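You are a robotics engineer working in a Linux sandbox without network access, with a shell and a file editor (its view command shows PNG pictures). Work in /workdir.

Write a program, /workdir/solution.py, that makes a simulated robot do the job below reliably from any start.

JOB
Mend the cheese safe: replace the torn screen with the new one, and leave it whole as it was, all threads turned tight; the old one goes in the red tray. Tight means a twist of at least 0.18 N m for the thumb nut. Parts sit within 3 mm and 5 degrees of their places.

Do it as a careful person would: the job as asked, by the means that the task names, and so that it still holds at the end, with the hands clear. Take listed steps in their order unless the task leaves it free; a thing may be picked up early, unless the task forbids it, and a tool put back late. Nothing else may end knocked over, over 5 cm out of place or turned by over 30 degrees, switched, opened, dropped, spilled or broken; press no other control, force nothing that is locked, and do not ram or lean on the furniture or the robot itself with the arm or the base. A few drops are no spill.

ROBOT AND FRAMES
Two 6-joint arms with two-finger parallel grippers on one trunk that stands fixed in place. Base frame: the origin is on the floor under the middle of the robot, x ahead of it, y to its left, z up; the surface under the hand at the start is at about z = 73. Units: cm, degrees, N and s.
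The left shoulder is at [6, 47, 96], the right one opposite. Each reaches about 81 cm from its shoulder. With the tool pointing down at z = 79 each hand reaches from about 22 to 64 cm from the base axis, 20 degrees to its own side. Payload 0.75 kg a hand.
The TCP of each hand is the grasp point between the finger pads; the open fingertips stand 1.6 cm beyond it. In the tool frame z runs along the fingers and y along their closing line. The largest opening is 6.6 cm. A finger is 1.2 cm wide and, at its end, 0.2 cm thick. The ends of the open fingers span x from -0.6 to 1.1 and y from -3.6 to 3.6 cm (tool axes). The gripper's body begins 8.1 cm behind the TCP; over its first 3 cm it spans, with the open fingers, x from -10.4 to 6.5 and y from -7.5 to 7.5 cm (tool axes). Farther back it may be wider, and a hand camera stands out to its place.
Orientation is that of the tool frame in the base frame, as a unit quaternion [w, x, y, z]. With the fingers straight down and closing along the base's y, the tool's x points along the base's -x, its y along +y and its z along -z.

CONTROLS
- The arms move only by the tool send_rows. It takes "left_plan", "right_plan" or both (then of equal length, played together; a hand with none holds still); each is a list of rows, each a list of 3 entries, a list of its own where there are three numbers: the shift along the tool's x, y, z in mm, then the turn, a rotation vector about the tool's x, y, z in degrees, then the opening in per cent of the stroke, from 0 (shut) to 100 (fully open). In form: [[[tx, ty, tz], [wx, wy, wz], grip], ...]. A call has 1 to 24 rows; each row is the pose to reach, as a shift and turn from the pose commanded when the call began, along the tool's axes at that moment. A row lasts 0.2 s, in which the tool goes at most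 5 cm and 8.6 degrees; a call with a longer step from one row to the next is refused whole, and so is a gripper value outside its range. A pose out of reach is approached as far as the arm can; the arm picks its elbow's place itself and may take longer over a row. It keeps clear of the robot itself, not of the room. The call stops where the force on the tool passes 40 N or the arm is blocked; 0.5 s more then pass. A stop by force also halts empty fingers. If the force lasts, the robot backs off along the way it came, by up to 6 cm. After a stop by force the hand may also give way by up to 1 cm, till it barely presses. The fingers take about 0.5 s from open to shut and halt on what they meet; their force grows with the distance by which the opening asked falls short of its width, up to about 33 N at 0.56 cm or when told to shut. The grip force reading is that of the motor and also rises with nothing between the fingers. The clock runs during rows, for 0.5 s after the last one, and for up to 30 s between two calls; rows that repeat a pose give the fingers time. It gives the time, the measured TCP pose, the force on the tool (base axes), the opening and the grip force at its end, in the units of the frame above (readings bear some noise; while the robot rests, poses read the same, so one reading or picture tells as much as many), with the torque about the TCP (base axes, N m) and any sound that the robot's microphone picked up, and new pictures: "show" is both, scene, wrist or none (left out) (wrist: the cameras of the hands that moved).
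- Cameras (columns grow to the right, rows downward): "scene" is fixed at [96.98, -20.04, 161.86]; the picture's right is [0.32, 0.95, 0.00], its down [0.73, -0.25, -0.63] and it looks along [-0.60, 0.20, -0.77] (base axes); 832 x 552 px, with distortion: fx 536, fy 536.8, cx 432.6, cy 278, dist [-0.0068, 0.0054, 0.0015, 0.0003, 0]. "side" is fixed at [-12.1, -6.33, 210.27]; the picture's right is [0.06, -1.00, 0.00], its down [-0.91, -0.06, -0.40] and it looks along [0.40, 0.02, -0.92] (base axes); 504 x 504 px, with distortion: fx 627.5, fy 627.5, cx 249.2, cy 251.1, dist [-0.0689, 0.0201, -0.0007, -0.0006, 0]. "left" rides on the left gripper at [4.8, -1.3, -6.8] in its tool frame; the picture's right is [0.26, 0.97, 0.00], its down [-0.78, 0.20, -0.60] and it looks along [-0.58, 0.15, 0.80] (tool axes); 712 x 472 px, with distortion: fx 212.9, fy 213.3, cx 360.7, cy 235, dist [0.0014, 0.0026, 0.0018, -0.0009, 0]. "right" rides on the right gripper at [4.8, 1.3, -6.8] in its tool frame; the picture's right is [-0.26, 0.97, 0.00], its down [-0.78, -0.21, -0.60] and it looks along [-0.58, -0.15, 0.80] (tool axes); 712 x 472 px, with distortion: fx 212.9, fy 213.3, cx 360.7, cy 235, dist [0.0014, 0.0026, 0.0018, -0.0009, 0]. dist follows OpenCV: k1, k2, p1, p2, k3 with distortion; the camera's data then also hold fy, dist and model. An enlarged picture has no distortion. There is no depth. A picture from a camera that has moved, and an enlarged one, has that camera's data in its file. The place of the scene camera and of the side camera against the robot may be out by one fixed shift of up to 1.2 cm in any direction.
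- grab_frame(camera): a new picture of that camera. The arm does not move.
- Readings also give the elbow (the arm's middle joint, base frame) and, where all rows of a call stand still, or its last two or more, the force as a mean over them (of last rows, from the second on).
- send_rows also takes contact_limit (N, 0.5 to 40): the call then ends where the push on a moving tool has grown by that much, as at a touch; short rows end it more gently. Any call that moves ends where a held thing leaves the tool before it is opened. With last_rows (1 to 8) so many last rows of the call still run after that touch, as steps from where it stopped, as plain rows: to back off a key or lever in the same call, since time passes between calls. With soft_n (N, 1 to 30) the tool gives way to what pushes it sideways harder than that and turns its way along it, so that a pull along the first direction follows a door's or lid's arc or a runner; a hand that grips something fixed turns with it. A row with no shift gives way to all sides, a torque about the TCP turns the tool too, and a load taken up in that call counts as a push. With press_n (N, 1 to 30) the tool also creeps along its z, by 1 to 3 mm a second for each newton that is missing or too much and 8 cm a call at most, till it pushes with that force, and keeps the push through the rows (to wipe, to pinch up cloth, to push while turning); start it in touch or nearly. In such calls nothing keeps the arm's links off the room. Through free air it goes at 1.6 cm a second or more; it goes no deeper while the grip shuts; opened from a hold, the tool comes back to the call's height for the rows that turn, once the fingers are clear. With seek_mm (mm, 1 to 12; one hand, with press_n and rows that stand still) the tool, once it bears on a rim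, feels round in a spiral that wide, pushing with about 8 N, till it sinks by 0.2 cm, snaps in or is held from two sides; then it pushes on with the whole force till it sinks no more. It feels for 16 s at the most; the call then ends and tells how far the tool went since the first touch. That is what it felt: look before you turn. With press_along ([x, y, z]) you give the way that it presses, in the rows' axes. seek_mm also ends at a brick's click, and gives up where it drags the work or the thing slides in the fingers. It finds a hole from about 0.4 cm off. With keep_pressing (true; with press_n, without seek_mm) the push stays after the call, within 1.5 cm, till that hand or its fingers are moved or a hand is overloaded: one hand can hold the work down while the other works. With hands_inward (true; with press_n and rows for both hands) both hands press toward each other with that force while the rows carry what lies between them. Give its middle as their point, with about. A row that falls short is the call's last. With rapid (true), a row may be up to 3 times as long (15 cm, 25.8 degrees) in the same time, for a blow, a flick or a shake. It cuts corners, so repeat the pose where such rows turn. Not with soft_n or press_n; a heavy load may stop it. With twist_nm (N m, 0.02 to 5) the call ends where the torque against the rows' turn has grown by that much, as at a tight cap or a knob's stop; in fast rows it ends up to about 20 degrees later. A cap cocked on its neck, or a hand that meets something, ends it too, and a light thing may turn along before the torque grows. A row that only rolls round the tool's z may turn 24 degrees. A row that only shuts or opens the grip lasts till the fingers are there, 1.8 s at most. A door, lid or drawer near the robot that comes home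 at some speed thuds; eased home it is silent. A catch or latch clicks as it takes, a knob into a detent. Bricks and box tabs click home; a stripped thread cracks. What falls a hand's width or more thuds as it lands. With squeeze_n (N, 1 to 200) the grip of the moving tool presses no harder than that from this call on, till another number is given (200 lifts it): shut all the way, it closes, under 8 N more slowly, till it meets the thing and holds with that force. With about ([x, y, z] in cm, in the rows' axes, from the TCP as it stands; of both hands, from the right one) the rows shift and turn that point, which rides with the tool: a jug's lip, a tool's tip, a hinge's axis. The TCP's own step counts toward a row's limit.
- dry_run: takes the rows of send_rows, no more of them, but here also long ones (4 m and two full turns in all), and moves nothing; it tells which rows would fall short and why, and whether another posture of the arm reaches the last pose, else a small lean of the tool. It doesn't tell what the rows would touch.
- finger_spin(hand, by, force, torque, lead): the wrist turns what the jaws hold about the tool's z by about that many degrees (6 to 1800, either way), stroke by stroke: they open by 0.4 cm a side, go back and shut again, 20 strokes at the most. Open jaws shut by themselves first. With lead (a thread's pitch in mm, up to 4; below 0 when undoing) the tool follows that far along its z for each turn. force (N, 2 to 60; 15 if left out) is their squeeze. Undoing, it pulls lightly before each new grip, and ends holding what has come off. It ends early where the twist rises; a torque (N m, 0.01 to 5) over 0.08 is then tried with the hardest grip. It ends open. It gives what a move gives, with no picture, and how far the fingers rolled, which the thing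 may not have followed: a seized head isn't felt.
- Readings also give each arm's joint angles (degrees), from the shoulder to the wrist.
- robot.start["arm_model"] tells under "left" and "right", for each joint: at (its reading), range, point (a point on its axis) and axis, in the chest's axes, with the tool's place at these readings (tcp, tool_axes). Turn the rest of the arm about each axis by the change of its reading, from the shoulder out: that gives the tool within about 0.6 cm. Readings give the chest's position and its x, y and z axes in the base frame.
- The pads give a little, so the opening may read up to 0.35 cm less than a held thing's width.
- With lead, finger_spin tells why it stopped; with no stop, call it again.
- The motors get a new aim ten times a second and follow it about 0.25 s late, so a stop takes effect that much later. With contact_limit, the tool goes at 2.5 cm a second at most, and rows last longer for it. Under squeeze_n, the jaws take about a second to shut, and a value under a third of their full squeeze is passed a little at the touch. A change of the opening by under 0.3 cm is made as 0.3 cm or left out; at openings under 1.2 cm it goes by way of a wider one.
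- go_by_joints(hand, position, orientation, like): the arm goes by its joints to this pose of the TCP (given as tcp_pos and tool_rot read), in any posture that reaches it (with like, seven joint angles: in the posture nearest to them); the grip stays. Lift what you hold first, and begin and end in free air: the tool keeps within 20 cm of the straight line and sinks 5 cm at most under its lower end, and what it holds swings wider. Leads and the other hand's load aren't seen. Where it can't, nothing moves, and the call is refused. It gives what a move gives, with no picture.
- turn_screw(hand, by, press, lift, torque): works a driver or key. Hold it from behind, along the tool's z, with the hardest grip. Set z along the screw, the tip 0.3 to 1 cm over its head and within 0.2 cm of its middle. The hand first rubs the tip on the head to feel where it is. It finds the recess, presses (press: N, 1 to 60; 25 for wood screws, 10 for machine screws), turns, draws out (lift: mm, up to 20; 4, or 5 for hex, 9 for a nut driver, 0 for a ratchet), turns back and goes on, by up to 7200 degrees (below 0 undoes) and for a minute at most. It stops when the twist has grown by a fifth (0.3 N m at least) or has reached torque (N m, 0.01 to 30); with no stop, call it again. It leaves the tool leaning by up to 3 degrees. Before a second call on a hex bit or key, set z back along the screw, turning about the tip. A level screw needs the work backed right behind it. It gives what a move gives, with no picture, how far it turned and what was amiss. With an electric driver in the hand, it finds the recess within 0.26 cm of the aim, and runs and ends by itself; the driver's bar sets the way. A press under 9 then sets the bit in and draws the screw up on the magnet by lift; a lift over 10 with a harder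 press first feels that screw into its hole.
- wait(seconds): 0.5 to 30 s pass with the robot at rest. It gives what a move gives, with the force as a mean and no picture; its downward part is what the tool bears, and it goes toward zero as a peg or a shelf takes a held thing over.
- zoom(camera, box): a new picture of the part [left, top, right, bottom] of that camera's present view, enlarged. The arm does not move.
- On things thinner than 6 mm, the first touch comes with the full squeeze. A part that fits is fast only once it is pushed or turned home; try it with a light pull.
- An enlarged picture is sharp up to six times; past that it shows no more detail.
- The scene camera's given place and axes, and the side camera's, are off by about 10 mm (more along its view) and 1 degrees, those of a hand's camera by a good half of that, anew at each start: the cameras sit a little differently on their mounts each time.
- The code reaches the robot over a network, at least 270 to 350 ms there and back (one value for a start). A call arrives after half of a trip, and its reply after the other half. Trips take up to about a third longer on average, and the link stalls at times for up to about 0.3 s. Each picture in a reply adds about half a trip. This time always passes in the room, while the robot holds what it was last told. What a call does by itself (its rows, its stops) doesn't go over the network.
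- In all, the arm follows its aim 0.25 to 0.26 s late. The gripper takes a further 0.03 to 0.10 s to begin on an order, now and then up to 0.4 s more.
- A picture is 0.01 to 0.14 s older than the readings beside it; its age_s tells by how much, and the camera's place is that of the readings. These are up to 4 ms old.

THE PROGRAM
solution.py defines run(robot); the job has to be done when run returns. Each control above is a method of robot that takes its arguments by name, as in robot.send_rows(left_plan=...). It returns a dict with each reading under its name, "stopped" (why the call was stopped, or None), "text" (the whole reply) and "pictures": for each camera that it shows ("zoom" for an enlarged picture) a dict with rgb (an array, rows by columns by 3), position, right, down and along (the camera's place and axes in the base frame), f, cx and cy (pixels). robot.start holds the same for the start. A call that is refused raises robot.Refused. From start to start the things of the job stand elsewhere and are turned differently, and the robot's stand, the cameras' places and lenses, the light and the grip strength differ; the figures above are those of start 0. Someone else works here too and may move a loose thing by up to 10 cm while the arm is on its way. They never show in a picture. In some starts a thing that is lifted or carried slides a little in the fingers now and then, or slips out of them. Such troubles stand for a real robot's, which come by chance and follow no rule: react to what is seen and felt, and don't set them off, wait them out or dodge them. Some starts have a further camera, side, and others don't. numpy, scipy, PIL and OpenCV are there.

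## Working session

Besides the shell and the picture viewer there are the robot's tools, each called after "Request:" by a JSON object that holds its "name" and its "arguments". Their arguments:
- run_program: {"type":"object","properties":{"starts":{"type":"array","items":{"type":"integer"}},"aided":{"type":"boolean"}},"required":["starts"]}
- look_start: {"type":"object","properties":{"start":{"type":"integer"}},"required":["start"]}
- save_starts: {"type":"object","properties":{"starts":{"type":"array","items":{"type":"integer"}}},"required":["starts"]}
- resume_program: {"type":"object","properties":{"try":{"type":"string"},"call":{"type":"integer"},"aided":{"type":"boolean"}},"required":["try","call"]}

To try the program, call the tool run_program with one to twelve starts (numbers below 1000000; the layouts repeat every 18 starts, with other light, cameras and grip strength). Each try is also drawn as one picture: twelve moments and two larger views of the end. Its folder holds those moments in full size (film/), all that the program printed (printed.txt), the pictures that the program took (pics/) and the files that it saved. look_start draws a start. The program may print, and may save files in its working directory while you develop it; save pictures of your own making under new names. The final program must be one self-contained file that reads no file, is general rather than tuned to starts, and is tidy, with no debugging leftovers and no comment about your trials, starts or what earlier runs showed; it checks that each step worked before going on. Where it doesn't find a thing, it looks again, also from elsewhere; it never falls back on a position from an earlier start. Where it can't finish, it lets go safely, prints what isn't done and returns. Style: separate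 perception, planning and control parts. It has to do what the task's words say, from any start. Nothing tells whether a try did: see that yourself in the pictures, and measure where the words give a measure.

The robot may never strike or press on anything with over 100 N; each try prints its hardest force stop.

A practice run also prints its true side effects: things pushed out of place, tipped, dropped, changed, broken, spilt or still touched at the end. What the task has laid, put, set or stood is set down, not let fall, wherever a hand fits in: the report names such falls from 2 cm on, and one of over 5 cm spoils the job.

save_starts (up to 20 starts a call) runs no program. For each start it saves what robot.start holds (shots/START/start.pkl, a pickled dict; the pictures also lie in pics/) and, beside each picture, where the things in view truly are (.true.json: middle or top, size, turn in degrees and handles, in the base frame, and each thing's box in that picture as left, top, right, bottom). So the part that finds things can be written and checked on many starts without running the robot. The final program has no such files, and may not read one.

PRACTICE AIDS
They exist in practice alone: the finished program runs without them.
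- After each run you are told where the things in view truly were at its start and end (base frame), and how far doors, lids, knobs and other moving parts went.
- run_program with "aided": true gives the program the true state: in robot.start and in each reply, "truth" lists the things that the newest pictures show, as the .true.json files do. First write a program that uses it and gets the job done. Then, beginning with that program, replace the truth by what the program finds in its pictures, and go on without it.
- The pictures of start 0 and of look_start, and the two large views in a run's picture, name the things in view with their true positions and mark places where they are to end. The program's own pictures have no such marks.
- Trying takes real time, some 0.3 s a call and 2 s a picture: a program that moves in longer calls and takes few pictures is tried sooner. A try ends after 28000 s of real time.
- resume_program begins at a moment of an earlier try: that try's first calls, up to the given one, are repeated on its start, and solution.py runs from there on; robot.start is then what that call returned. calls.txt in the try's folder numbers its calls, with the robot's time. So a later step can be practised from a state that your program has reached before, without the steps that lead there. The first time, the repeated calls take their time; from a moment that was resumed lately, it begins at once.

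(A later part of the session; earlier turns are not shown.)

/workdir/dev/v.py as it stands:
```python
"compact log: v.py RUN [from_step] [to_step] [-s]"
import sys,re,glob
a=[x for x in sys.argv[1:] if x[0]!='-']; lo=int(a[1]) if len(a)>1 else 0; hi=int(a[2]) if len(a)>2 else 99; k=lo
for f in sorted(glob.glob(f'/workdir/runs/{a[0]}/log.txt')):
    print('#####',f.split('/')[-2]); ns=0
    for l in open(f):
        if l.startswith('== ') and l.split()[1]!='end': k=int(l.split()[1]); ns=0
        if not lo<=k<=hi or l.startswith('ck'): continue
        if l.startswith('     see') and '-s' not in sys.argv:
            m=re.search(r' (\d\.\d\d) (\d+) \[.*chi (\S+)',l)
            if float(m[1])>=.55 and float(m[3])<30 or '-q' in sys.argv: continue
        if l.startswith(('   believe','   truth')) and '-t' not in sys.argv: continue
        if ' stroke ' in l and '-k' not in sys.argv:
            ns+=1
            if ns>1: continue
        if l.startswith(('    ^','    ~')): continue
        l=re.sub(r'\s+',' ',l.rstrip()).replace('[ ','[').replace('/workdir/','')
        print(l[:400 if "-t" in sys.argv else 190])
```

```bash
cd /workdir; for s in 4 5 6; do python3 dev/v.py "023_start$s" -q | grep -v "coax\| stroke \|^ File\|^ [a-z]*[.(]\|^ try\|^ return\|grasp\| park " | cut -c1-150; done
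```

```text
##### 023_start4
== 0 find the safe n0 t0.0 real 0
== 1 find the new screen and the tray n46 t102.2 real 86
== 2 take off the first nut n70 t133.4 real 120
n70 t133.4 plan right 36 -13.67 114.33
== 3 take off the second nut n155 t385.7 real 662
n155 t385.7 plan left 0 -198.03 101.97
== 4 take off the roof n219 t532.2 real 943
n219 t532.2 take roof left -48.98 0
== 5 pull out the torn screen n240 t567.4 real 981
n244 t576.7 tear 0 [6.75 8.06]
== 6 lay the torn screen in the tray n256 t598.6 real 1009
== 7 put in the new screen n280 t645.8 real 1056
n280 t645.8 hold left 0 [0. 0.06 12.51 122.05 122.05 -10.68]
n317 t702.9 hover new screen [-0.06 -0.17 -0.01 -0.52 0.1 -0.06] visionerr [0.06 0.01 0.01]
n321 t714.8 ends 1 [-0.06 0.29 -0.61 -0.05 0.24 0.61] visionerr [0.12 -0.01 0.03]
n325 t727.3 ends 2 [-0.03 -0.02 -0.66 0.03 -0.02 -0.45] visionerr [0.11 -0.02 0.09]
n340 t748.6 seated [-0.09 0.02 0.26 0. 0. 0. ]
== 8 put the roof back n340 t748.6 real 1172
n340 t748.6 take roof left -17.54 0
n377 t810.6 hover roof [-0.05 0.03 -0.01 0.16 0.05 0.06] visionerr [-0.11 -0.08 0.08]
n382 t829.1 ends 1 [-0.16 0.11 0.04 -0.21 0.07 0.11] visionerr [-0.08 -0.08 0.08]
n394 t840.8 hover roof [0.07 -0.16 0.17 -0.2 -0.19 -0.48] visionerr [-0.08 -0.06 0.06]
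n399 t860.1 ends 1 [0.06 0.1 -0.59 -0.06 -0.04 0.27] visionerr [-0.05 -0.03 0.14]
n405 t880.3 ends 2 [-0.02 -0.01 -0.51 -0.04 -0.03 -0.36] visionerr [-0.02 -0.03 0.06]
n411 t888.7 seated [-0.03 -0. 0.03 -0.03 -0.15 0. ]
== 9 put the second nut back n411 t888.7 real 1325
n411 t888.7 take second nut left -4.23 0
n435 t926.9 hover second nut [-0.01 -0.1 -0.02 -0.09 -0.08 0.39] visionerr [0.12 0.02 -0.07]
n439 t944.6 ends 1 [0.06 -0.03 -0.44] visionerr [0.1 0.07 -0.04]
== 10 tighten the second nut n444 t952.7 real 1387
n444 t952.7 plan left 0 -197.98 102.02
 !! call 487 send_rows {'stopped': 'stopped in row 7 (left hand): the torque grew by the amount asked; the commanded pose is now the measured one'}
n496 t1095.1 nip second nut -0.03 0.17 [0.18 0.14 0.27 0.35 0.37]
n502 t1103.5 nip second nut -0.03 0.17 [0.26 0.17 0.09]
== 11 put the first nut back n508 t1117.5 real 1664
n508 t1117.5 take first nut right -27.62 18
n533 t1156.0 hover first nut [0.17 -0.04 0.41 -0.09 -0.36 -0.16] visionerr [0.09 -0.04 -0.04]
n537 t1173.7 ends 1 [0.33 -0.1 -0.04] visionerr [0.04 -0.06 -0.04]
n547 t1184.7 hover first nut [0.17 -0.06 -0.04 0.14 -0.28 -0.33] visionerr [0.11 -0.05 -0.09]
n551 t1202.5 ends 1 [0.2 -0.01 0.07] visionerr [0.09 0. -0.03]
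n560 t1211.6 hover first nut [-0.06 -0. -0.04 0.06 0.42 -0.11] visionerr [0.12 -0.08 -0.09]
n564 t1229.3 ends 1 [0.43 -0.08 0.23] visionerr [0.09 -0.08 -0.07]
n573 t1239.4 hover first nut [0.05 -0.14 0.08 -0.07 -0.16 -0.19] visionerr [0.09 -0.09 -0.07]
n577 t1257.2 ends 1 [0.18 -0.02 0.05] visionerr [0.09 -0.02 -0.05]
n586 t1266.8 hover first nut [0.04 0.03 0.45 0.19 -0.52 0.12] visionerr [0.06 -0.08 -0.1 ]
n590 t1284.6 ends 1 [0.11 -0.04 -0.07] visionerr [0.06 -0.08 -0.07]
n599 t1293.6 hover first nut [-0.09 -0.12 0.06 -0.15 0.28 -0.02] visionerr [0.08 -0.07 -0.09]
n603 t1311.4 ends 1 [0.31 -0.11 0.02] visionerr [0.05 -0.08 -0.08]
n608 t1316.9 SETBACK Trouble('the first nut would not go into its place')
n622 t1331.9 hover first nut [0.15 0.09 0.55 0.15 -0.32 0.02] visionerr [0.1 -0.06 -0.1 ]
n626 t1349.7 ends 1 [0.27 -0.13 0.17] visionerr [0.14 -0.03 -0.03]
n634 t1357.9 hover first nut [0.07 -0.02 0.2 0.05 -0.23 -0.15] visionerr [0.12 0.01 -0.05]
n638 t1375.7 ends 1 [0.19 0.07 0.28] visionerr [0.13 -0.05 -0.12]
n647 t1385.1 hover first nut [0.06 0.06 0.18 0.18 -0.24 -0.05] visionerr [0.05 -0.04 -0.07]
n651 t1402.9 ends 1 [0.2 -0.1 0.06] visionerr [0.06 -0.05 -0.04]
n660 t1411.5 hover first nut [0.06 -0.11 0.25 0.07 -0.31 -0.17] visionerr [0.08 -0.07 -0.1 ]
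n664 t1429.2 ends 1 [0.24 -0.11 0.05] visionerr [0.09 -0.04 -0.05]
n675 t1441.3 hover first nut [0.02 -0.03 -0.02 0.12 -0.2 -0.09] visionerr [0.1 -0.04 -0.07]
n679 t1459.0 ends 1 [0.23 -0.08 0.14] visionerr [0.07 -0.02 -0.06]
n688 t1468.8 hover first nut [0.17 0.02 0.42 -0.02 -0.47 0.01] visionerr [0.06 0.01 -0.03]
n692 t1486.6 ends 1 [0.2 0.11 -0.04] visionerr [0.12 -0.02 -0.04]
n694 t1488.9 SETBACK Trouble('the first nut would not go into its place')
n708 t1503.9 hover first nut [-0. -0.16 0.04 -0.1 0.11 -0.03] visionerr [0.06 -0.04 -0.11]
n712 t1521.7 ends 1 [0.21 -0.03 0.05] visionerr [0.11 -0.01 -0.05]
n720 t1529.7 hover first nut [0.01 -0.05 0.02 0.05 -0.04 -0.03] visionerr [0.1 -0.06 -0.13]
n724 t1547.5 ends 1 [0.31 -0.06 0.12] visionerr [0.11 -0.05 -0.08]
n733 t1557.7 hover first nut [0.17 -0.02 0.31 0.11 -0.43 0.07] visionerr [0.09 -0.03 -0.04]
n737 t1575.5 ends 1 [0.07 -0.01 -0.05] visionerr [0.11 0.01 -0.05]
n745 t1583.6 hover first nut [-0.05 -0.1 0.14 -0.06 0.02 0.01] visionerr [0.09 -0.03 -0.11]
n749 t1601.3 ends 1 [0.17 0.15 -0.08] visionerr [0.06 -0.01 -0.08]
n757 t1610.4 hover first nut [0.02 0.06 0.18 0.19 -0.17 -0.13] visionerr [0.12 0.02 -0.07]
n761 t1628.2 ends 1 [0.24 0.06 -0.08] visionerr [0.07 -0.03 -0.08]
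n769 t1637.2 hover first nut [0.15 0.05 0.08 0.15 -0.26 -0.03] visionerr [0.12 -0. 0.13]
n773 t1654.9 ends 1 [0.05 -0.1 -0.33] visionerr [0.07 -0.07 -0.13]
== 12 tighten the first nut n778 t1662.4 real 2177
n778 t1662.4 plan right 36 -17.35 114.65
 !! call 879 send_rows {'stopped': 'stopped in row 8 (right hand): the torque grew by the amount asked; the commanded pose is now the measured one'}
n890 t1958.8 nip first nut -0.04 0.09 [0.17 0.19 0.18 0.25 0.28 0.3 ]
n895 t1966.3 nip first nut -0.03 0.09 [0.36 0.35]
== 13 draw the hands clear n901 t1979.3 real 2754
== end n902 t1983.7 real 2756
##### 023_start5
== 0 find the safe n0 t0.0 real 0
== 1 find the new screen and the tray n42 t94.2 real 77
== 2 take off the first nut n66 t125.1 real 112
n66 t125.1 plan right 42 -17.94 110.06
== 3 take off the second nut n151 t373.8 real 650
n151 t373.8 plan left 0 -192.39 107.61
== 4 take off the roof n212 t518.8 real 944
n212 t518.8 take roof left -45.94 6
== 5 pull out the torn screen n235 t555.7 real 983
n239 t564.5 tear 0 [7.97 8.52]
== 6 lay the torn screen in the tray n251 t586.3 real 1010
== 7 put in the new screen n275 t634.2 real 1056
n275 t634.2 hold left 0 [0. 1.21 12.45 107.28 -107.28 33.83]
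n313 t690.1 hover new screen [0.01 0.02 -0.22 -0.12 -0.05 -0.08] visionerr [0.14 0.07 0.02]
n317 t701.9 ends 1 [-0.04 0.51 -0.65 0.02 0.46 0.52] visionerr [0.06 0.14 0.06]
n321 t714.4 ends 2 [-0.03 0.09 -0.58 -0.05 0.08 -0.36] visionerr [-0.02 0.1 0.08]
n336 t736.3 seated [-0.03 0.06 0.12 0. 0. 0. ]
== 8 put the roof back n336 t736.3 real 1165
n336 t736.3 take roof left -19.33 6
n374 t798.1 hover roof [-0.08 -0. 0.02 -0.11 0.17 -0.12] visionerr [-0.02 -0.08 0.01]
n379 t816.5 ends 1 [-0.1 -0.01 -0.3 -0.12 -0.03 0.24] visionerr [-0.01 -0.03 0.07]
n385 t836.5 ends 2 [-0.12 -0.08 -1.03 -0.11 -0.06 -0.59] visionerr [-0.09 -0.02 0.09]
n391 t845.5 seated [-0.02 -0.02 0.04 0.09 -0.22 0.01]
== 9 put the second nut back n391 t845.5 real 1277
n391 t845.5 take second nut left 2.52 0
n414 t881.8 hover second nut [-0.08 -0.02 -0.02 0.04 0.04 0.01] visionerr [0.01 0.05 0.03]
n418 t899.5 ends 1 [0.04 -0.09 -0.35] visionerr [0.01 0.05 -0.05]
== 10 tighten the second nut n423 t908.2 real 1341
n423 t908.2 plan left 0 -192.39 107.61
 !! call 463 send_rows {'stopped': 'stopped in row 5 (left hand): the torque grew by the amount asked; the commanded pose is now the measured one'}
n472 t1045.8 nip second nut -0.01 0.15 [0.09 0.14 0.13 0.28 0.36]
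n479 t1056.2 nip second nut -0.02 0.15 [0.14 0.15 0.22 0.08]
== 11 put the first nut back n486 t1071.3 real 1619
n486 t1071.3 take first nut right -19.87 18
n513 t1111.3 hover first nut [0.01 -0.18 -0.01 -0.1 -0.11 -0.26] visionerr [-0.02 -0.09 -0.06]
n517 t1129.0 ends 1 [-0.02 -0.16 0.04] visionerr [-0.06 -0.1 -0.06]
n527 t1138.9 hover first nut [-0.02 -0.2 0.16 0.04 -0.05 -0.22] visionerr [-0.04 -0.03 -0.09]
n531 t1156.5 ends 1 [0.09 -0.04 0.09] visionerr [0.01 -0.05 -0.01]
n539 t1164.2 hover first nut [0.08 -0.01 0.32 0. -0.46 0.35] visionerr [-0.03 -0.04 -0.03]
n543 t1181.8 ends 1 [0.21 0.09 -0.03] visionerr [-0. -0.08 -0.03]
n552 t1191.2 hover first nut [0.01 0. 0.28 0.05 -0.29 -0.01] visionerr [0.04 -0.08 -0.07]
n556 t1208.9 ends 1 [0.21 0.04 0.03] visionerr [0.03 -0.11 -0.07]
n566 t1219.0 hover first nut [0.12 0.03 0.1 0.21 -0.39 0.14] visionerr [0.07 -0.09 -0.05]
n570 t1236.6 ends 1 [0.05 -0.09 -0.01] visionerr [0.02 -0.11 -0.11]
n581 t1248.0 hover first nut [-0.06 -0.12 -0.26 0.01 0.18 0.1 ] visionerr [0.07 -0.11 -0.01]
n585 t1265.7 ends 1 [0.23 0. 0.19] visionerr [0.08 -0.11 -0.01]
n590 t1270.9 SETBACK Trouble('the first nut would not go into its place')
n604 t1285.6 hover first nut [0.03 -0.01 0.58 0.05 -0.39 -0.19] visionerr [0.05 -0.07 -0.07]
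n608 t1303.2 ends 1 [0.18 -0.02 0.21] visionerr [0.06 -0.06 -0.09]
n617 t1312.1 hover first nut [0.06 -0.03 0.13 -0.01 -0.5 -0.1 ] visionerr [-0.01 -0.06 -0.02]
n621 t1329.7 ends 1 [0.15 -0.17 0.07] visionerr [0.04 -0.09 -0.03]
n630 t1338.6 hover first nut [0.08 -0.12 0.44 -0.05 -0.15 0.03] visionerr [0.06 -0.01 -0.11]
n634 t1356.3 ends 1 [0.19 -0.12 0.22] visionerr [0.03 -0.03 -0.08]
n643 t1365.1 hover first nut [-0.04 -0.04 -0.31 0.02 0.13 0.18] visionerr [0.02 -0.05 -0.06]
n647 t1382.8 ends 1 [0.16 0.14 -0.05] visionerr [0.01 -0.09 -0.05]
n656 t1391.6 hover first nut [-0. 0.03 0.02 -0.02 0.01 0.24] visionerr [-0. -0.07 -0.03]
n660 t1409.2 ends 1 [0.25 -0.07 0.2 ] visionerr [0.03 -0.06 -0.1 ]
n669 t1418.4 hover first nut [0.2 -0.14 0.63 0.01 -0.52 -0.41] visionerr [0.05 -0.04 -0.12]
n673 t1436.0 ends 1 [0.02 -0.11 -0.34] visionerr [0.01 -0.05 -0.04]
== 12 tighten the first nut n678 t1444.0 real 1950
n678 t1444.0 plan right 36 -17.99 106.01
n789 t1731.0 nip first nut 0.02 0.11 [-0.07 -0.09 0.04 -0.1 -0.09 -0.12 -0.05 -0.14 -0.16]
n806 t1760.8 nip first nut -0.02 0.11 [0.09 0.19 0.1 0.2 0.22 0.23 0.15 0. ]
n814 t1771.6 nip first nut -0.03 0.11 [0.32 0. ]
== 13 draw the hands clear n821 t1785.4 real 2602
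== end n822 t1789.7 real 2604
##### 023_start6
== 0 find the safe n0 t0.0 real 0
== 1 find the new screen and the tray n42 t93.0 real 81
== 2 take off the first nut n66 t122.7 real 115
n66 t122.7 plan right 42 -10.81 105.19
== 3 take off the second nut n154 t374.5 real 676
n154 t374.5 plan left 0 -202.8 97.2
 !! call 217 send_rows {'stopped': 'stopped in row 1 (left hand): the force on the tool passed its limit at 40 N (the readings are from after the stop
n217 t516.0 SETBACK Stopped('the left arm stopped in row 1 (left hand): the force on the tool passed its limit at 40 N (the readings are from after th
 !! call 218 wait {'stops so far': '1, the hardest at 40 N'}
 !! call 219 wait {'stops so far': '1, the hardest at 40 N'}
 !! call 220 send_rows {'stops so far': '1, the hardest at 40 N'}
 !! call 221 send_rows {'stops so far': '1, the hardest at 40 N'}
 !! call 223 send_rows {'stops so far': '1, the hardest at 40 N'}
 !! call 225 send_rows {'stops so far': '1, the hardest at 40 N'}
 !! call 226 send_rows {'stops so far': '1, the hardest at 40 N'}
== 4 take off the roof n227 t529.9 real 962
n227 t529.9 take roof left -49.88 0
 !! call 228 send_rows {'stops so far': '1, the hardest at 40 N'}
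 !! call 229 send_rows {'stops so far': '1, the hardest at 40 N'}
 !! call 231 send_rows {'stops so far': '1, the hardest at 40 N'}
 !! call 233 send_rows {'stops so far': '1, the hardest at 40 N'}
 !! call 235 send_rows {'stops so far': '1, the hardest at 40 N'}
 !! call 236 send_rows {'stops so far': '1, the hardest at 40 N'}
 !! call 237 send_rows {'stops so far': '1, the hardest at 40 N'}
 !! call 238 send_rows {'stops so far': '1, the hardest at 40 N'}
 !! call 240 send_rows {'stops so far': '1, the hardest at 40 N'}
 !! call 241 send_rows {'stops so far': '1, the hardest at 40 N'}
 !! call 243 send_rows {'stops so far': '1, the hardest at 40 N'}
 !! call 244 send_rows {'stops so far': '1, the hardest at 40 N'}
 !! call 245 send_rows {'stops so far': '1, the hardest at 40 N'}
 !! call 247 send_rows {'stops so far': '1, the hardest at 40 N'}
 !! call 249 send_rows {'stops so far': '1, the hardest at 40 N'}
 !! call 250 send_rows {'stops so far': '1, the hardest at 40 N'}
 !! call 251 send_rows {'stops so far': '1, the hardest at 40 N'}
== 5 pull out the torn screen n252 t567.4 real 1000
 !! call 253 send_rows {'stops so far': '1, the hardest at 40 N'}
 !! call 255 send_rows {'stops so far': '1, the hardest at 40 N'}
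n256 t576.7 tear 0 [5.51 5.68]
 !! call 257 send_rows {'stops so far': '1, the hardest at 40 N'}
 !! call 258 send_rows {'stops so far': '1, the hardest at 40 N'}
 !! call 260 send_rows {'stops so far': '1, the hardest at 40 N'}
 !! call 262 send_rows {'stops so far': '1, the hardest at 40 N'}
 !! call 264 send_rows {'stops so far': '1, the hardest at 40 N'}
 !! call 266 send_rows {'stops so far': '1, the hardest at 40 N'}
== 6 lay the torn screen in the tray n267 t597.0 real 1026
 !! call 268 send_rows {'stops so far': '1, the hardest at 40 N'}
 !! call 270 send_rows {'stops so far': '1, the hardest at 40 N'}
 !! call 271 send_rows {'stops so far': '1, the hardest at 40 N'}
 !! call 273 send_rows {'stops so far': '1, the hardest at 40 N'}
 !! call 275 send_rows {'stops so far': '1, the hardest at 40 N'}
 !! call 277 send_rows {'stops so far': '1, the hardest at 40 N'}
 !! call 278 send_rows {'stops so far': '1, the hardest at 40 N'}
 !! call 279 send_rows {'stops so far': '1, the hardest at 40 N'}
 !! call 280 send_rows {'stops so far': '1, the hardest at 40 N'}
 !! call 282 send_rows {'stops so far': '1, the hardest at 40 N'}
 !! call 283 send_rows {'stops so far': '1, the hardest at 40 N'}
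 !! call 284 send_rows {'stops so far': '1, the hardest at 40 N'}
 !! call 286 send_rows {'stops so far': '1, the hardest at 40 N'}
 !! call 287 send_rows {'stops so far': '1, the hardest at 40 N'}
 !! call 289 send_rows {'stops so far': '1, the hardest at 40 N'}
 !! call 290 send_rows {'stops so far': '1, the hardest at 40 N'}
 !! call 291 send_rows {'stops so far': '1, the hardest at 40 N'}
 !! call 292 send_rows {'stops so far': '1, the hardest at 40 N'}
 !! call 293 send_rows {'stops so far': '1, the hardest at 40 N'}
 !! call 295 send_rows {'stops so far': '1, the hardest at 40 N'}
 !! call 296 send_rows {'stops so far': '1, the hardest at 40 N'}
== 7 put in the new screen n296 t654.2 real 1081
n296 t654.2 hold left 0 [-0. -0. 12.52 -127.28 -127.28 -0. ]
 !! call 297 send_rows {'stops so far': '1, the hardest at 40 N'}
 !! call 298 send_rows {'stops so far': '1, the hardest at 40 N'}
 !! call 300 send_rows {'stops so far': '1, the hardest at 40 N'}
 !! call 302 send_rows {'stops so far': '1, the hardest at 40 N'}
 !! call 304 send_rows {'stops so far': '1, the hardest at 40 N'}
 !! call 305 send_rows {'stops so far': '1, the hardest at 40 N'}
 !! call 307 send_rows {'stops so far': '1, the hardest at 40 N'}
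 !! call 308 send_rows {'stops so far': '1, the hardest at 40 N'}
 !! call 309 send_rows {'stops so far': '1, the hardest at 40 N'}
 !! call 310 send_rows {'stops so far': '1, the hardest at 40 N'}
 !! call 312 send_rows {'stops so far': '1, the hardest at 40 N'}
 !! call 315 send_rows {'stops so far': '1, the hardest at 40 N'}
 !! call 316 send_rows {'stops so far': '1, the hardest at 40 N'}
 !! call 321 send_rows {'stops so far': '1, the hardest at 40 N'}
 !! call 324 send_rows {'stops so far': '1, the hardest at 40 N'}
 !! call 327 send_rows {'stops so far': '1, the hardest at 40 N'}
 !! call 330 send_rows {'stops so far': '1, the hardest at 40 N'}
n332 t706.6 hover new screen [0.06 0.09 0.02 0.32 0.1 0.26] visionerr [0.02 0.1 0.05]
 !! call 333 send_rows {'stops so far': '1, the hardest at 40 N'}
 !! call 334 send_rows {'stops so far': '1, the hardest at 40 N'}
n336 t718.1 ends 1 [-0. 0.01 -0.48 0.03 -0.03 0.57] visionerr [0.04 0.04 0.08]
 !! call 337 send_rows {'stops so far': '1, the hardest at 40 N'}
 !! call 338 send_rows {'stops so far': '1, the hardest at 40 N'}
n340 t730.4 ends 2 [-0.01 -0.05 -0.84 -0.03 -0.05 -0.57] visionerr [-0.02 0.05 -0.06]
 !! call 341 send_rows {'stops so far': '1, the hardest at 40 N'}
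 !! call 344 send_rows {'stops so far': '1, the hardest at 40 N'}
 !! call 347 send_rows {'stops so far': '1, the hardest at 40 N'}
 !! call 350 send_rows {'stops so far': '1, the hardest at 40 N'}
 !! call 353 send_rows {'stops so far': '1, the hardest at 40 N'}
 !! call 354 send_rows {'stops so far': '1, the hardest at 40 N'}
n355 t751.2 seated [0.03 -0.01 0.23 0. 0. -0. ]
== 8 put the roof back n355 t751.2 real 1190
n355 t751.2 take roof left 3.01 0
 !! call 356 send_rows {'stops so far': '1, the hardest at 40 N'}
 !! call 357 send_rows {'stops so far': '1, the hardest at 40 N'}
 !! call 358 send_rows {'stops so far': '1, the hardest at 40 N'}
 !! call 360 send_rows {'stops so far': '1, the hardest at 40 N'}
 !! call 362 send_rows {'stops so far': '1, the hardest at 40 N'}
 !! call 364 send_rows {'stops so far': '1, the hardest at 40 N'}
 !! call 366 send_rows {'stops so far': '1, the hardest at 40 N'}
 !! call 367 send_rows {'stops so far': '1, the hardest at 40 N'}
 !! call 369 send_rows {'stops so far': '1, the hardest at 40 N'}
 !! call 370 send_rows {'stops so far': '1, the hardest at 40 N'}
 !! call 371 send_rows {'stops so far': '1, the hardest at 40 N'}
 !! call 373 send_rows {'stops so far': '1, the hardest at 40 N'}
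 !! call 376 send_rows {'stops so far': '1, the hardest at 40 N'}
 !! call 377 send_rows {'stops so far': '1, the hardest at 40 N'}
 !! call 382 send_rows {'stops so far': '1, the hardest at 40 N'}
 !! call 385 send_rows {'stops so far': '1, the hardest at 40 N'}
 !! call 388 send_rows {'stops so far': '1, the hardest at 40 N'}
 !! call 391 send_rows {'stops so far': '1, the hardest at 40 N'}
n393 t812.5 hover roof [0.08 -0.06 0.05 -0.05 -0.06 -0.05] visionerr [-0.01 -0.17 0.06]
 !! call 394 send_rows {'stops so far': '1, the hardest at 40 N'}
 !! call 395 send_rows {'stops so far': '1, the hardest at 40 N'}
 !! call 396 send_rows {'stops so far': '1, the hardest at 40 N'}
n398 t830.7 ends 1 [-0.08 -0.05 -0.44 0.01 0.05 0.09] visionerr [0.02 -0.18 0.12]
 !! call 399 send_rows {'stops so far': '1, the hardest at 40 N'}
 !! call 400 send_rows {'stops so far': '1, the hardest at 40 N'}
 !! call 401 send_rows {'stops so far': '1, the hardest at 40 N'}
 !! call 402 send_rows {'stops so far': '1, the hardest at 40 N'}
n404 t850.5 ends 2 [0.04 0.06 -0.68 -0.12 -0.09 -0.46] visionerr [0.06 -0. 0.03]
 !! call 405 send_rows {'stops so far': '1, the hardest at 40 N'}
 !! call 408 send_rows {'stops so far': '1, the hardest at 40 N'}
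 !! call 409 send_rows {'stops so far': '1, the hardest at 40 N'}
n410 t858.9 seated [0.02 -0.01 0.02 0.04 -0.15 -0.1 ]
== 9 put the second nut back n410 t858.9 real 1295
n410 t858.9 take second nut left -26.16 0
 !! call 411 send_rows {'stops so far': '1, the hardest at 40 N'}
 !! call 412 send_rows {'stops so far': '1, the hardest at 40 N'}
 !! call 414 send_rows {'stops so far': '1, the hardest at 40 N'}
 !! call 416 send_rows {'stops so far': '1, the hardest at 40 N'}
 !! call 418 send_rows {'stops so far': '1, the hardest at 40 N'}
 !! call 420 send_rows {'stops so far': '1, the hardest at 40 N'}
 !! call 422 send_rows {'stops so far': '1, the hardest at 40 N'}
 !! call 423 send_rows {'stops so far': '1, the hardest at 40 N'}
 !! call 426 send_rows {'stops so far': '1, the hardest at 40 N'}
 !! call 428 send_rows {'stops so far': '1, the hardest at 40 N'}
 !! call 430 send_rows {'stops so far': '1, the hardest at 40 N'}
 !! call 432 send_rows {'stops so far': '1, the hardest at 40 N'}
n433 t894.2 hover second nut [0.09 -0.15 -0.16 0.15 -0.18 0.12] visionerr [0.1 0.01 -0.11]
 !! call 434 send_rows {'stops so far': '1, the hardest at 40 N'}
 !! call 435 send_rows {'stops so far': '1, the hardest at 40 N'}
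 !! call 436 send_rows {'stops so far': '1, the hardest at 40 N'}
n437 t911.7 ends 1 [0.02 -0.08 -0.49] visionerr [0.04 0.1 -0.09]
 !! call 438 send_rows {'stops so far': '1, the hardest at 40 N'}
 !! call 440 send_rows {'stops so far': '1, the hardest at 40 N'}
 !! call 442 send_rows {'stops so far': '1, the hardest at 40 N'}
== 10 tighten the second nut n442 t919.3 real 1360
n442 t919.3 plan left 0 -204.21 95.79
 !! call 443 send_rows {'stops so far': '1, the hardest at 40 N'}
 !! call 444 send_rows {'stops so far': '1, the hardest at 40 N'}
 !! call 445 send_rows {'stops so far': '1, the hardest at 40 N'}
 !! call 447 send_rows {'stops so far': '1, the hardest at 40 N'}
 !! call 448 send_rows {'stops so far': '1, the hardest at 40 N'}
 !! call 449 send_rows {'stops so far': '1, the hardest at 40 N'}
 !! call 450 send_rows {'stops so far': '1, the hardest at 40 N'}
 !! call 452 send_rows {'stops so far': '1, the hardest at 40 N'}
 !! call 454 send_rows {'stops so far': '1, the hardest at 40 N'}
 !! call 456 send_rows {'stops so far': '1, the hardest at 40 N'}
 !! call 457 send_rows {'stops so far': '1, the hardest at 40 N'}
 !! call 458 send_rows {'stops so far': '1, the hardest at 40 N'}
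 !! call 459 send_rows {'stops so far': '1, the hardest at 40 N'}
 !! call 460 send_rows {'stops so far': '1, the hardest at 40 N'}
 !! call 461 send_rows {'stops so far': '1, the hardest at 40 N'}
 !! call 462 send_rows {'stops so far': '1, the hardest at 40 N'}
 !! call 463 send_rows {'stops so far': '1, the hardest at 40 N'}
 !! call 464 send_rows {'stops so far': '1, the hardest at 40 N'}
 !! call 465 send_rows {'stops so far': '1, the hardest at 40 N'}
 !! call 466 send_rows {'stops so far': '1, the hardest at 40 N'}
 !! call 467 send_rows {'stops so far': '1, the hardest at 40 N'}
 !! call 468 send_rows {'stops so far': '1, the hardest at 40 N'}
 !! call 469 send_rows {'stops so far': '1, the hardest at 40 N'}
 !! call 470 send_rows {'stops so far': '1, the hardest at 40 N'}
 !! call 471 send_rows {'stops so far': '1, the hardest at 40 N'}
 !! call 472 send_rows {'stops so far': '1, the hardest at 40 N'}
 !! call 473 send_rows {'stops so far': '1, the hardest at 40 N'}
 !! call 474 send_rows {'stops so far': '1, the hardest at 40 N'}
 !! call 475 send_rows {'stops so far': '1, the hardest at 40 N'}
 !! call 476 send_rows {'stops so far': '1, the hardest at 40 N'}
 !! call 477 send_rows {'stops so far': '1, the hardest at 40 N'}
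 !! call 478 send_rows {'stops so far': '1, the hardest at 40 N'}
 !! call 479 send_rows {'stops so far': '1, the hardest at 40 N'}
 !! call 480 send_rows {'stopped': 'stopped in row 6 (left hand): the torque grew by the amount asked; the commanded pose is now the measured one', 's
 !! call 481 send_rows {'stops so far': '1, the hardest at 40 N'}
 !! call 482 send_rows {'stops so far': '1, the hardest at 40 N'}
 !! call 483 send_rows {'stops so far': '1, the hardest at 40 N'}
 !! call 484 send_rows {'stops so far': '1, the hardest at 40 N'}
 !! call 485 send_rows {'stops so far': '1, the hardest at 40 N'}
 !! call 486 send_rows {'stops so far': '1, the hardest at 40 N'}
 !! call 487 send_rows {'stops so far': '1, the hardest at 40 N'}
n487 t1044.0 nip second nut 0.01 0.11 [0.18 0.29 0.2 0.09]
 !! call 488 send_rows {'stops so far': '1, the hardest at 40 N'}
 !! call 489 send_rows {'stops so far': '1, the hardest at 40 N'}
 !! call 490 send_rows {'stops so far': '1, the hardest at 40 N'}
 !! call 491 send_rows {'stops so far': '1, the hardest at 40 N'}
 !! call 492 send_rows {'stops so far': '1, the hardest at 40 N'}
 !! call 493 send_rows {'stops so far': '1, the hardest at 40 N'}
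 !! call 494 send_rows {'stops so far': '1, the hardest at 40 N'}
 !! call 495 send_rows {'stops so far': '1, the hardest at 40 N'}
 !! call 496 send_rows {'stops so far': '1, the hardest at 40 N'}
 !! call 497 send_rows {'stops so far': '1, the hardest at 40 N'}
n497 t1056.6 nip second nut 0.01 0.11 [0.22 0.27 0.23 0.25 0.3 0.32]
 !! call 498 send_rows {'stops so far': '1, the hardest at 40 N'}
 !! call 499 send_rows {'stops so far': '1, the hardest at 40 N'}
 !! call 500 send_rows {'stops so far': '1, the hardest at 40 N'}
 !! call 501 send_rows {'stops so far': '1, the hardest at 40 N'}
 !! call 502 send_rows {'stops so far': '1, the hardest at 40 N'}
 !! call 503 send_rows {'stops so far': '1, the hardest at 40 N'}
== 11 put the first nut back n503 t1069.8 real 1600
n503 t1069.8 take first nut right -50.1 24
 !! call 504 send_rows {'stops so far': '1, the hardest at 40 N'}
 !! call 505 send_rows {'stops so far': '1, the hardest at 40 N'}
 !! call 506 send_rows {'stops so far': '1, the hardest at 40 N'}
n507 t1078.6 SETBACK Moved('the first nut is not where it was')
 !! call 508 wait {'stops so far': '1, the hardest at 40 N'}
 !! call 509 wait {'stops so far': '1, the hardest at 40 N'}
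 !! call 510 send_rows {'stops so far': '1, the hardest at 40 N'}
 !! call 515 send_rows {'stops so far': '1, the hardest at 40 N'}
 !! call 517 send_rows {'stops so far': '1, the hardest at 40 N'}
n518 t1095.8 found first nut [50.09 -47.16 72.64 -0.32 -1.02 -90. ]
n518 t1095.8 take first nut right -50.21 24
 !! call 519 send_rows {'stops so far': '1, the hardest at 40 N'}
 !! call 520 send_rows {'stops so far': '1, the hardest at 40 N'}
n521 t1103.5 SETBACK Moved('the first nut is not where it was')
 !! call 522 wait {'stops so far': '1, the hardest at 40 N'}
 !! call 523 wait {'stops so far': '1, the hardest at 40 N'}
 !! call 524 send_rows {'stops so far': '1, the hardest at 40 N'}
 !! call 529 send_rows {'stops so far': '1, the hardest at 40 N'}
 !! call 531 send_rows {'stops so far': '1, the hardest at 40 N'}
n532 t1120.5 found first nut [50.07 -47.15 72.66 -0.51 -1.14 -90. ]
n532 t1120.5 take first nut right -50.19 24
 !! call 533 send_rows {'stops so far': '1, the hardest at 40 N'}
 !! call 534 send_rows {'stops so far': '1, the hardest at 40 N'}
n535 t1128.1 SETBACK Moved('the first nut is not where it was')
 !! call 536 wait {'stops so far': '1, the hardest at 40 N'}
 !! call 537 wait {'stops so far': '1, the hardest at 40 N'}
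 !! call 538 send_rows {'stops so far': '1, the hardest at 40 N'}
 !! call 543 send_rows {'stops so far': '1, the hardest at 40 N'}
 !! call 545 send_rows {'stops so far': '1, the hardest at 40 N'}
n546 t1145.2 found first nut [50.07 -47.15 72.65 0.41 -0.96 -90. ]
n546 t1145.2 take first nut right -50.19 24
 !! call 547 send_rows {'stops so far': '1, the hardest at 40 N'}
 !! call 548 send_rows {'stops so far': '1, the hardest at 40 N'}
n549 t1152.8 SETBACK Moved('the first nut is not where it was')
 !! call 550 wait {'stops so far': '1, the hardest at 40 N'}
 !! call 551 wait {'stops so far': '1, the hardest at 40 N'}
 !! call 552 send_rows {'stops so far': '1, the hardest at 40 N'}
 !! call 557 send_rows {'stops so far': '1, the hardest at 40 N'}
 !! call 559 send_rows {'stops so far': '1, the hardest at 40 N'}
n560 t1169.8 found first nut [50.1 -47.14 72.63 -0.24 -1.01 -90. ]
n560 t1169.8 take first nut right -50.18 24
 !! call 561 send_rows {'stops so far': '1, the hardest at 40 N'}
 !! call 562 send_rows {'stops so far': '1, the hardest at 40 N'}
n563 t1177.3 SETBACK Moved('the first nut is not where it was')
 !! call 564 wait {'stops so far': '1, the hardest at 40 N'}
 !! call 565 wait {'stops so far': '1, the hardest at 40 N'}
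Traceback (most recent call last):
core.Moved: the first nut is not where it was
```

```bash
cd /workdir; for s in 7 8; do python3 dev/v.py "023_start$s" 5 -q | grep -v " stroke \|^ File\|^ [a-z]*[.(]\|^ try\|^ return\|grasp\| park " | cut -c1-140 | head -70; done
```

```text
##### 023_start7
== 5 pull out the torn screen n279 t620.9 real 1110
n285 t636.9 tear 0 [5.83 2.98]
== 6 lay the torn screen in the tray n296 t657.2 real 1136
== 7 put in the new screen n326 t732.0 real 1193
n326 t732.0 hold left 0 [0. 0.03 12.52 124.72 124.72 -5.45]
n363 t790.2 hover new screen [-0.23 -0.17 0.64 -0.38 0.07 -1.68] visionerr [0.12 -0.73 0.15]
n367 t802.1 coax new screen [0.02 -0.39 0.4 -1.19 -2.72 2. ] [12.5 -19.2 7.1]
n367 t802.1 ends 1 [0.25 -0.18 0.02 -0.22 -0.21 0.82] visionerr [0.3 -1.45 -0.05]
n379 t823.0 SETBACK Moved('the safe is not where it was')
n392 t851.1 found safe [43.17 3.93 72.94 0. 0. 22.93]
n416 t895.0 hover new screen [0.08 -0.19 -0.31 -3.1 -0.44 3.46] visionerr [1.55 -4.78 0.12]
n420 t907.5 coax new screen [-0.16 -0.13 0.13 -0.34 0.25 -0.3 ] [9.3 -12. 1.6]
n420 t907.5 ends 1 [-0.2 0.11 -0.34 -0.13 0.07 0.68] visionerr [1.31 -4.9 -0.1 ]
n424 t920.7 coax new screen [0.19 -1.27 0.91 0.45 0.86 -1.44] [9.4 -10.7 3.6]
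n424 t920.7 ends 2 [0.02 -1.47 0.36 0.36 -1.47 0.46] visionerr [1.94 -5.68 0.56]
n436 t936.2 hover new screen [0.08 -0.6 0.85 -1.32 -0.33 0.19] visionerr [2.06 -5.74 1.31]
n440 t949.0 coax new screen [0.06 -0.85 1.47 -1.98 -0.2 -0.05] [-4.5 4.4 8.5]
n440 t949.0 ends 1 [0.07 -1. 0.8 0.06 -0.91 2.37] visionerr [2.01 -5.76 1.29]
n452 t962.7 hover new screen [-0.24 -0.11 0.31 -0.25 0.03 -0.36] visionerr [1.72 -6.24 0.23]
n456 t974.7 coax new screen [0.24 -0.36 0.84 -1.22 -0.21 0.29] [10.1 -10.6 4.6]
n456 t974.7 ends 1 [0.28 -0.19 0.46 0.21 -0.21 1.26] visionerr [1.71 -6.02 0.4 ]
n468 t990.6 hover new screen [0.41 -0.34 0.83 -1.12 -0.24 0.53] visionerr [2.07 -5.89 1.28]
n472 t1003.0 coax new screen [0.39 -0.8 1.43 -1.83 -0.29 0.35] [-5.2 6.4 8.8]
n472 t1003.0 ends 1 [0.34 -0.95 0.77 0.43 -0.86 2.3 ] visionerr [1.97 -5.9 1.35]
n484 t1016.6 hover new screen [0.05 -0.08 0.03 -0.14 -0.02 0.13] visionerr [2.06 -5.98 0.15]
n488 t1029.0 coax new screen [0.28 -0.89 0.66 -0.13 -0.36 0.28] [9.3 -10. 4.8]
n488 t1029.0 ends 1 [0.32 -0.69 0.11 0.25 -0.73 1.17] visionerr [2.27 -6.49 0.27]
n500 t1047.8 hover new screen [-0.3 -0.65 1.46 -1.94 -0.18 -0.2 ] visionerr [2.19 -7.62 2.02]
n504 t1060.0 coax new screen [0.06 -1.22 2.1 -1.44 1.53 -1.06] [-8.1 8. 15. ]
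n504 t1060.0 ends 1 [0.18 -1.31 1.52 -0.07 -1.23 2.96] visionerr [2.52 -7.63 1.95]
n512 t1069.2 SETBACK Trouble('the new screen would not go into its place')
n539 t1115.8 hover new screen [0.07 -0.18 0.37 -0.12 0.27 -1.57] visionerr [2.76 -7.98 0.38]
n543 t1127.6 coax new screen [-0.03 -0.5 1.07 -1.57 -0.69 1.49] [8.1 -7.5 6.1]
n543 t1127.6 ends 1 [0.14 -0.35 0.71 -0.21 -0.37 1.44] visionerr [2.65 -7.86 0.62]
n555 t1142.2 hover new screen [0.2 -0.82 1.43 -1.46 0.67 -1.21] visionerr [2.73 -7.79 2.11]
n559 t1154.4 coax new screen [0.17 -1.07 2.13 -2.46 -1.01 1.57] [-8.1 7.6 13.4]
n559 t1154.4 ends 1 [-0.02 -1.18 1.42 0.35 -1.07 3.1 ] visionerr [2.65 -7.86 2.16]
n576 t1173.0 hover new screen [0.27 -0.08 0.55 -0.4 -0.14 0.25] visionerr [3.05 -8.31 0.87]
n580 t1184.8 coax new screen [0.11 -0.62 1.42 1.02 0.02 1.89] [7.1 -4.9 7.5]
n580 t1184.8 ends 1 [0.33 -0.46 0.75 -0.12 -0.54 2.09] visionerr [3.02 -8.67 1.24]
n592 t1201.3 hover new screen [0.01 -1.22 2.27 -2.86 -0.03 0.75] visionerr [2.75 -8.56 3.06]
n596 t1213.2 coax new screen [-0.04 -1.47 2.61 -2.94 -0.59 -0.17] [-10.2 7.5 20.8]
n596 t1213.2 ends 1 [-0.02 -1.55 1.87 -0.07 -1.43 3.67] visionerr [2.63 -8.7 2.66]
n613 t1232.1 hover new screen [0.01 0.02 -0.16 1.85 0.55 -1.49] visionerr [3.13 -9.07 -0.15]
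n617 t1244.3 coax new screen [0.11 -0.2 0.56 -0.86 -0.45 1.92] [8.3 -7.8 1.2]
n617 t1244.3 ends 1 [0.34 0. 0.15 -0.12 -0.04 1.04] visionerr [3.3 -8.95 0.23]
n629 t1259.5 hover new screen [0.04 -0.92 1.63 -1.92 0.55 0.36] visionerr [3.08 -9.29 2.51]
n633 t1271.3 coax new screen [0.18 -1.02 2.07 -1.36 0.81 -0.89] [-9.6 7.7 16.5]
n633 t1271.3 ends 1 [0.29 -1.12 1.48 0.08 -1.04 2.91] visionerr [3.19 -9.34 2.21]
n641 t1280.2 SETBACK Trouble('the new screen would not go into its place')
n668 t1325.6 hover new screen [0.04 -0.16 0.15 -0.16 0.09 2.22] visionerr [3.6 -9.76 0.56]
n672 t1337.8 coax new screen [0.16 -0.35 0.93 -1.47 -0.01 0.45] [7.5 -6.1 1.8]
n672 t1337.8 ends 1 [0.22 -0.19 0.57 0.11 -0.21 1.32] visionerr [3.24 -9.82 0.79]
n684 t1353.4 hover new screen [0.11 -0.62 1.18 -1.83 -1.35 1.46] visionerr [3.45 -9.71 2.13]
n688 t1365.7 coax new screen [0.14 -0.81 1.79 -0.47 1.09 -1.1 ] [-9.9 9.3 15.1]
n688 t1365.7 ends 1 [0.27 -0.92 1.3 0.01 -0.86 2.51] visionerr [3.55 -9.96 2.03]
n705 t1383.7 hover new screen [0.01 0.08 0.04 -0.11 -0.42 1.34] visionerr [3.73 -10.57 0.88]
n709 t1395.7 coax new screen [0.09 -0.16 0.85 -0.74 -0.28 0.22] [7.7 -5.9 2.3]
n709 t1395.7 ends 1 [0.11 0.02 0.43 0.06 -0.02 1.35] visionerr [3.6 -10.55 0.92]
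n721 t1410.7 hover new screen [0.11 -0.67 1.29 -1.36 0.3 0.14] visionerr [3.36 -10.34 2.35]
n725 t1422.7 coax new screen [0.17 -0.88 1.99 -2.56 1.05 -0.69] [-13.4 14.4 17.2]
n725 t1422.7 ends 1 [0.25 -1. 1.25 0.09 -0.89 2.96] visionerr [3.61 -10.3 2.3 ]
n742 t1442.2 hover new screen [0.09 0.07 -0.01 -0.07 0.72 -1.31] visionerr [3.83 -10.82 0.12]
n746 t1454.1 coax new screen [0.08 -0.01 0.11 -0.15 -1.31 1.43] [8.8 -5.9 -0.3]
n746 t1454.1 ends 1 [0.25 0.23 -0.38 -0.09 0.18 0.68] visionerr [3.94 -10.88 0.18]
n750 t1467.2 coax new screen [0.38 -0.63 1.62 -1.87 0.13 0.63] [6.7 -3.7 4.2]
n750 t1467.2 ends 2 [0.45 -0.82 1.34 0.3 -0.83 0.9 ] visionerr [3.79 -10.8 1.37]
n762 t1479.3 hover new screen [0.21 -0.4 0.9 -1.13 0.01 0.28] visionerr [3.74 -10.82 2.14]
n766 t1491.2 coax new screen [0.26 -0.63 1.52 -1.58 -0.05 0.15] [-11.2 11.1 15.1]
##### 023_start8
== 5 pull out the torn screen n211 t430.9 real 699
n216 t443.3 tear 0 [9.45 9.09]
== 6 lay the torn screen in the tray n230 t466.1 real 731
== 7 put in the new screen n257 t516.0 real 784
n257 t516.0 hold left 0 [-0. -0. 12.52 -127.28 -127.28 -0. ]
n290 t556.8 hover new screen [0.26 -0.1 -0.21 0.35 -0.06 0.13] visionerr [0.06 -0.04 0.01]
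n294 t568.1 coax new screen [0.2 -0.7 0.35 -1.5 -0.4 0.07] [11.4 -20.1 6.4]
n294 t568.1 ends 1 [0.21 -0.49 -0.03 0.19 -0.51 0.71] visionerr [-0.02 -0.09 -0.02]
n306 t579.6 hover new screen [0.16 -0.32 -0.05 -0.08 0.02 0. ] visionerr [-0.06 -0.04 0.01]
n310 t590.9 coax new screen [0.05 -0.1 -0.22 0.21 -0.03 0.09] [-10.7 14.9 -5.9]
n310 t590.9 ends 1 [0.04 -0.37 -0.69 0.06 -0.33 0.36] visionerr [0.01 -0.04 -0.03]
n314 t603.0 coax new screen [0.04 -0.22 -0.03 -0.71 0.67 0.05] [-9.8 17.9 -5.9]
n314 t603.0 ends 2 [0.03 -0.02 -0.62 0.05 -0.02 -0.45] visionerr [0.03 -0.05 0.02]
n317 t606.6 coax new screen [-0. -0. -0.11 0.2 0.8 0.04] [10.4 -15.4 3.3]
n320 t610.3 coax new screen [0.01 0.08 -0.17 0.76 0.27 -0.08] [1.8 -2.1 5.2]
n323 t614.0 coax new screen [0.04 0.09 -0.12 0.64 0.07 -0.25] [-0.2 -0.4 4. ]
n326 t617.6 coax new screen [-0.41 -0.13 0.29 -0.68 2.04 -0.48] [2.1 -2.1 10.4]
n329 t622.3 seated [0.02 -0.04 0.18 0. 0. 0. ]
== 8 put the roof back n329 t622.3 real 927
n329 t622.3 take roof right 6.05 6
n369 t683.0 hover roof [0. 0.05 -0.11 0.02 -0.03 0.01] visionerr [-0.02 0.04 0.09]
n374 t700.8 coax roof [0.04 0.35 0.08 3.79 0.1 0.66] [-12.3 -16.9 -5.5]
n374 t700.8 ends 1 [-0.09 0.27 0.09 0.1 0.47 0.14] visionerr [-0.12 0.01 0.11]
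n386 t710.0 hover roof [0.16 0.06 -0.14 -0.09 -0.08 -0.1 ] visionerr [-0.1 -0.01 0.06]
n391 t727.9 coax roof [-0.03 -0.03 -0.17 -2.23 0.21 0.05] [15.8 19.9 0.8]
n391 t727.9 ends 1 [0. -0.03 -0.4 -0.02 -0.06 0.16] visionerr [-0.05 0.04 0.08]
n397 t747.5 coax roof [0.1 0.02 -0.63 3.3 -0.03 0.45] [11.9 15.6 -1.1]
n397 t747.5 ends 2 [0.17 0.08 -1.57 0.05 -0.06 -0.69] visionerr [0.05 0.06 0.06]
n400 t751.1 coax roof [0.05 0.07 0.63 0.3 -0.24 -0.13] [7.5 9.3 -0.5]
n403 t755.5 seated [0.01 0. 0.01 0.06 -0.14 -0.02]
== 9 put the second nut back n403 t755.5 real 1086
n403 t755.5 take second nut left 5.06 0
n428 t792.8 hover second nut [0.09 -0.09 0.18 0.26 0.07 -0.13] visionerr [-0.14 -0.06 -0.07]
n432 t810.0 coax second nut [0.25 -0.11 0.44 -0.42 -0.55 0.11] [-7.8 9.3 3.1]
n432 t810.0 ends 1 [0.27 -0.1 -0.06] visionerr [-0.09 -0.04 -0.06]
n440 t817.1 hover second nut [0.16 -0.06 0.28 -0.09 -0.35 -0.03] visionerr [-0.07 -0.06 -0.07]
n444 t834.4 coax second nut [0.31 -0.13 0.44 -0.11 -0.49 -0.2 ] [-8.9 9.7 2.3]
n444 t834.4 ends 1 [0.33 -0.13 -0.06] visionerr [-0.04 0. -0.06]
n452 t841.7 hover second nut [0.13 -0.07 0.1 0.15 -0.09 -0.06] visionerr [-0.1 -0.06 -0.05]
n456 t859.2 coax second nut [0.28 -0.13 0.44 -0.11 -0.67 0.13] [-8.4 10. 0.3]
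n456 t859.2 ends 1 [0.3 -0.12 -0.06] visionerr [-0.07 0.02 -0.06]
n464 t866.6 hover second nut [0.17 -0.18 0.2 -0.26 -0.11 -0. ] visionerr [-0.11 0.03 -0.05]
n468 t884.0 coax second nut [0.34 -0.07 0.45 -0.28 -0.73 -0.01] [-7.2 8.3 1.1]
n468 t884.0 ends 1 [0.36 -0.06 -0.05] visionerr [-0.09 -0.05 -0.05]
n476 t891.0 hover second nut [0.2 -0. 0.13 -0.1 -0.17 -0.06] visionerr [-0.11 -0.03 -0.02]
n480 t908.3 coax second nut [0.3 -0.09 0.46 -0.21 -0.56 0.15] [-10.2 9.6 3.1]
n480 t908.3 ends 1 [0.32 -0.09 -0.04] visionerr [-0.04 -0.05 -0.04]
n488 t915.7 hover second nut [0.2 -0.03 0.13 -0.09 -0.29 -0.08] visionerr [-0.12 -0.06 -0.02]
n492 t933.0 coax second nut [-0.13 -0.09 -0.19 -0.03 0.29 0.03] [-5.8 7.2 -0.1]
n492 t933.0 ends 1 [-0.11 -0.08 -0.69] visionerr [-0.2 0.03 0.01]
n494 t936.0 coax second nut [-0.09 -0.08 0.31 -0.06 0.35 -0.15] [0.9 -1.4 11.2]
== 10 tighten the second nut n497 t940.3 real 1318
n497 t940.3 plan left 0 -200.97 99.03
 !! call 541 send_rows {'stopped': 'stopped in row 6 (left hand): the torque grew by the amount asked; the commanded pose is now the measure
n550 t1072.8 nip second nut 0.0 0.17 [0.17 0.17 0.31 0.26 0.1 ]
n557 t1081.5 nip second nut -0.01 0.17 [0.14 0.34 0.42]
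== 11 put the first nut back n564 t1094.5 real 1562
n564 t1094.5 take first nut right -4.9 0
n590 t1131.4 hover first nut [0.02 0.27 0.2 0.39 -0.13 -0.08] visionerr [0.02 -0.06 -0.15]
n594 t1148.8 coax first nut [-0.13 0.3 0.7 0.84 -0.12 -0.15] [-4. -2.6 -1.6]
n594 t1148.8 ends 1 [-0.11 0.3 0.2 ] visionerr [0.02 0.02 -0.1 ]
n603 t1157.2 hover first nut [0.08 0.02 0.21 0.12 -0.06 -0.07] visionerr [0.05 -0.01 -0.14]
n607 t1174.5 coax first nut [-0. 0.28 0.41 0.97 -0.35 -0.43] [11.1 9.2 4.1]
n607 t1174.5 ends 1 [0.02 0.29 -0.09] visionerr [0.01 -0.05 -0.09]
n616 t1183.0 hover first nut [0. 0.07 0.13 -0.02 -0.08 -0.02] visionerr [0. -0.03 -0.12]
n620 t1200.2 coax first nut [0.05 0.37 0.52 0.94 -0.3 -0.27] [6.7 6.4 1.8]
n620 t1200.2 ends 1 [0.07 0.37 0.02] visionerr [-0. -0.01 -0.08]
n629 t1208.4 hover first nut [0.12 0.29 0.09 0.42 -0. -0.13] visionerr [0.01 0.01 -0.16]
n633 t1225.7 coax first nut [0.13 0.32 0.51 0.76 -0.46 -0.22] [6.1 5.3 1.7]
```

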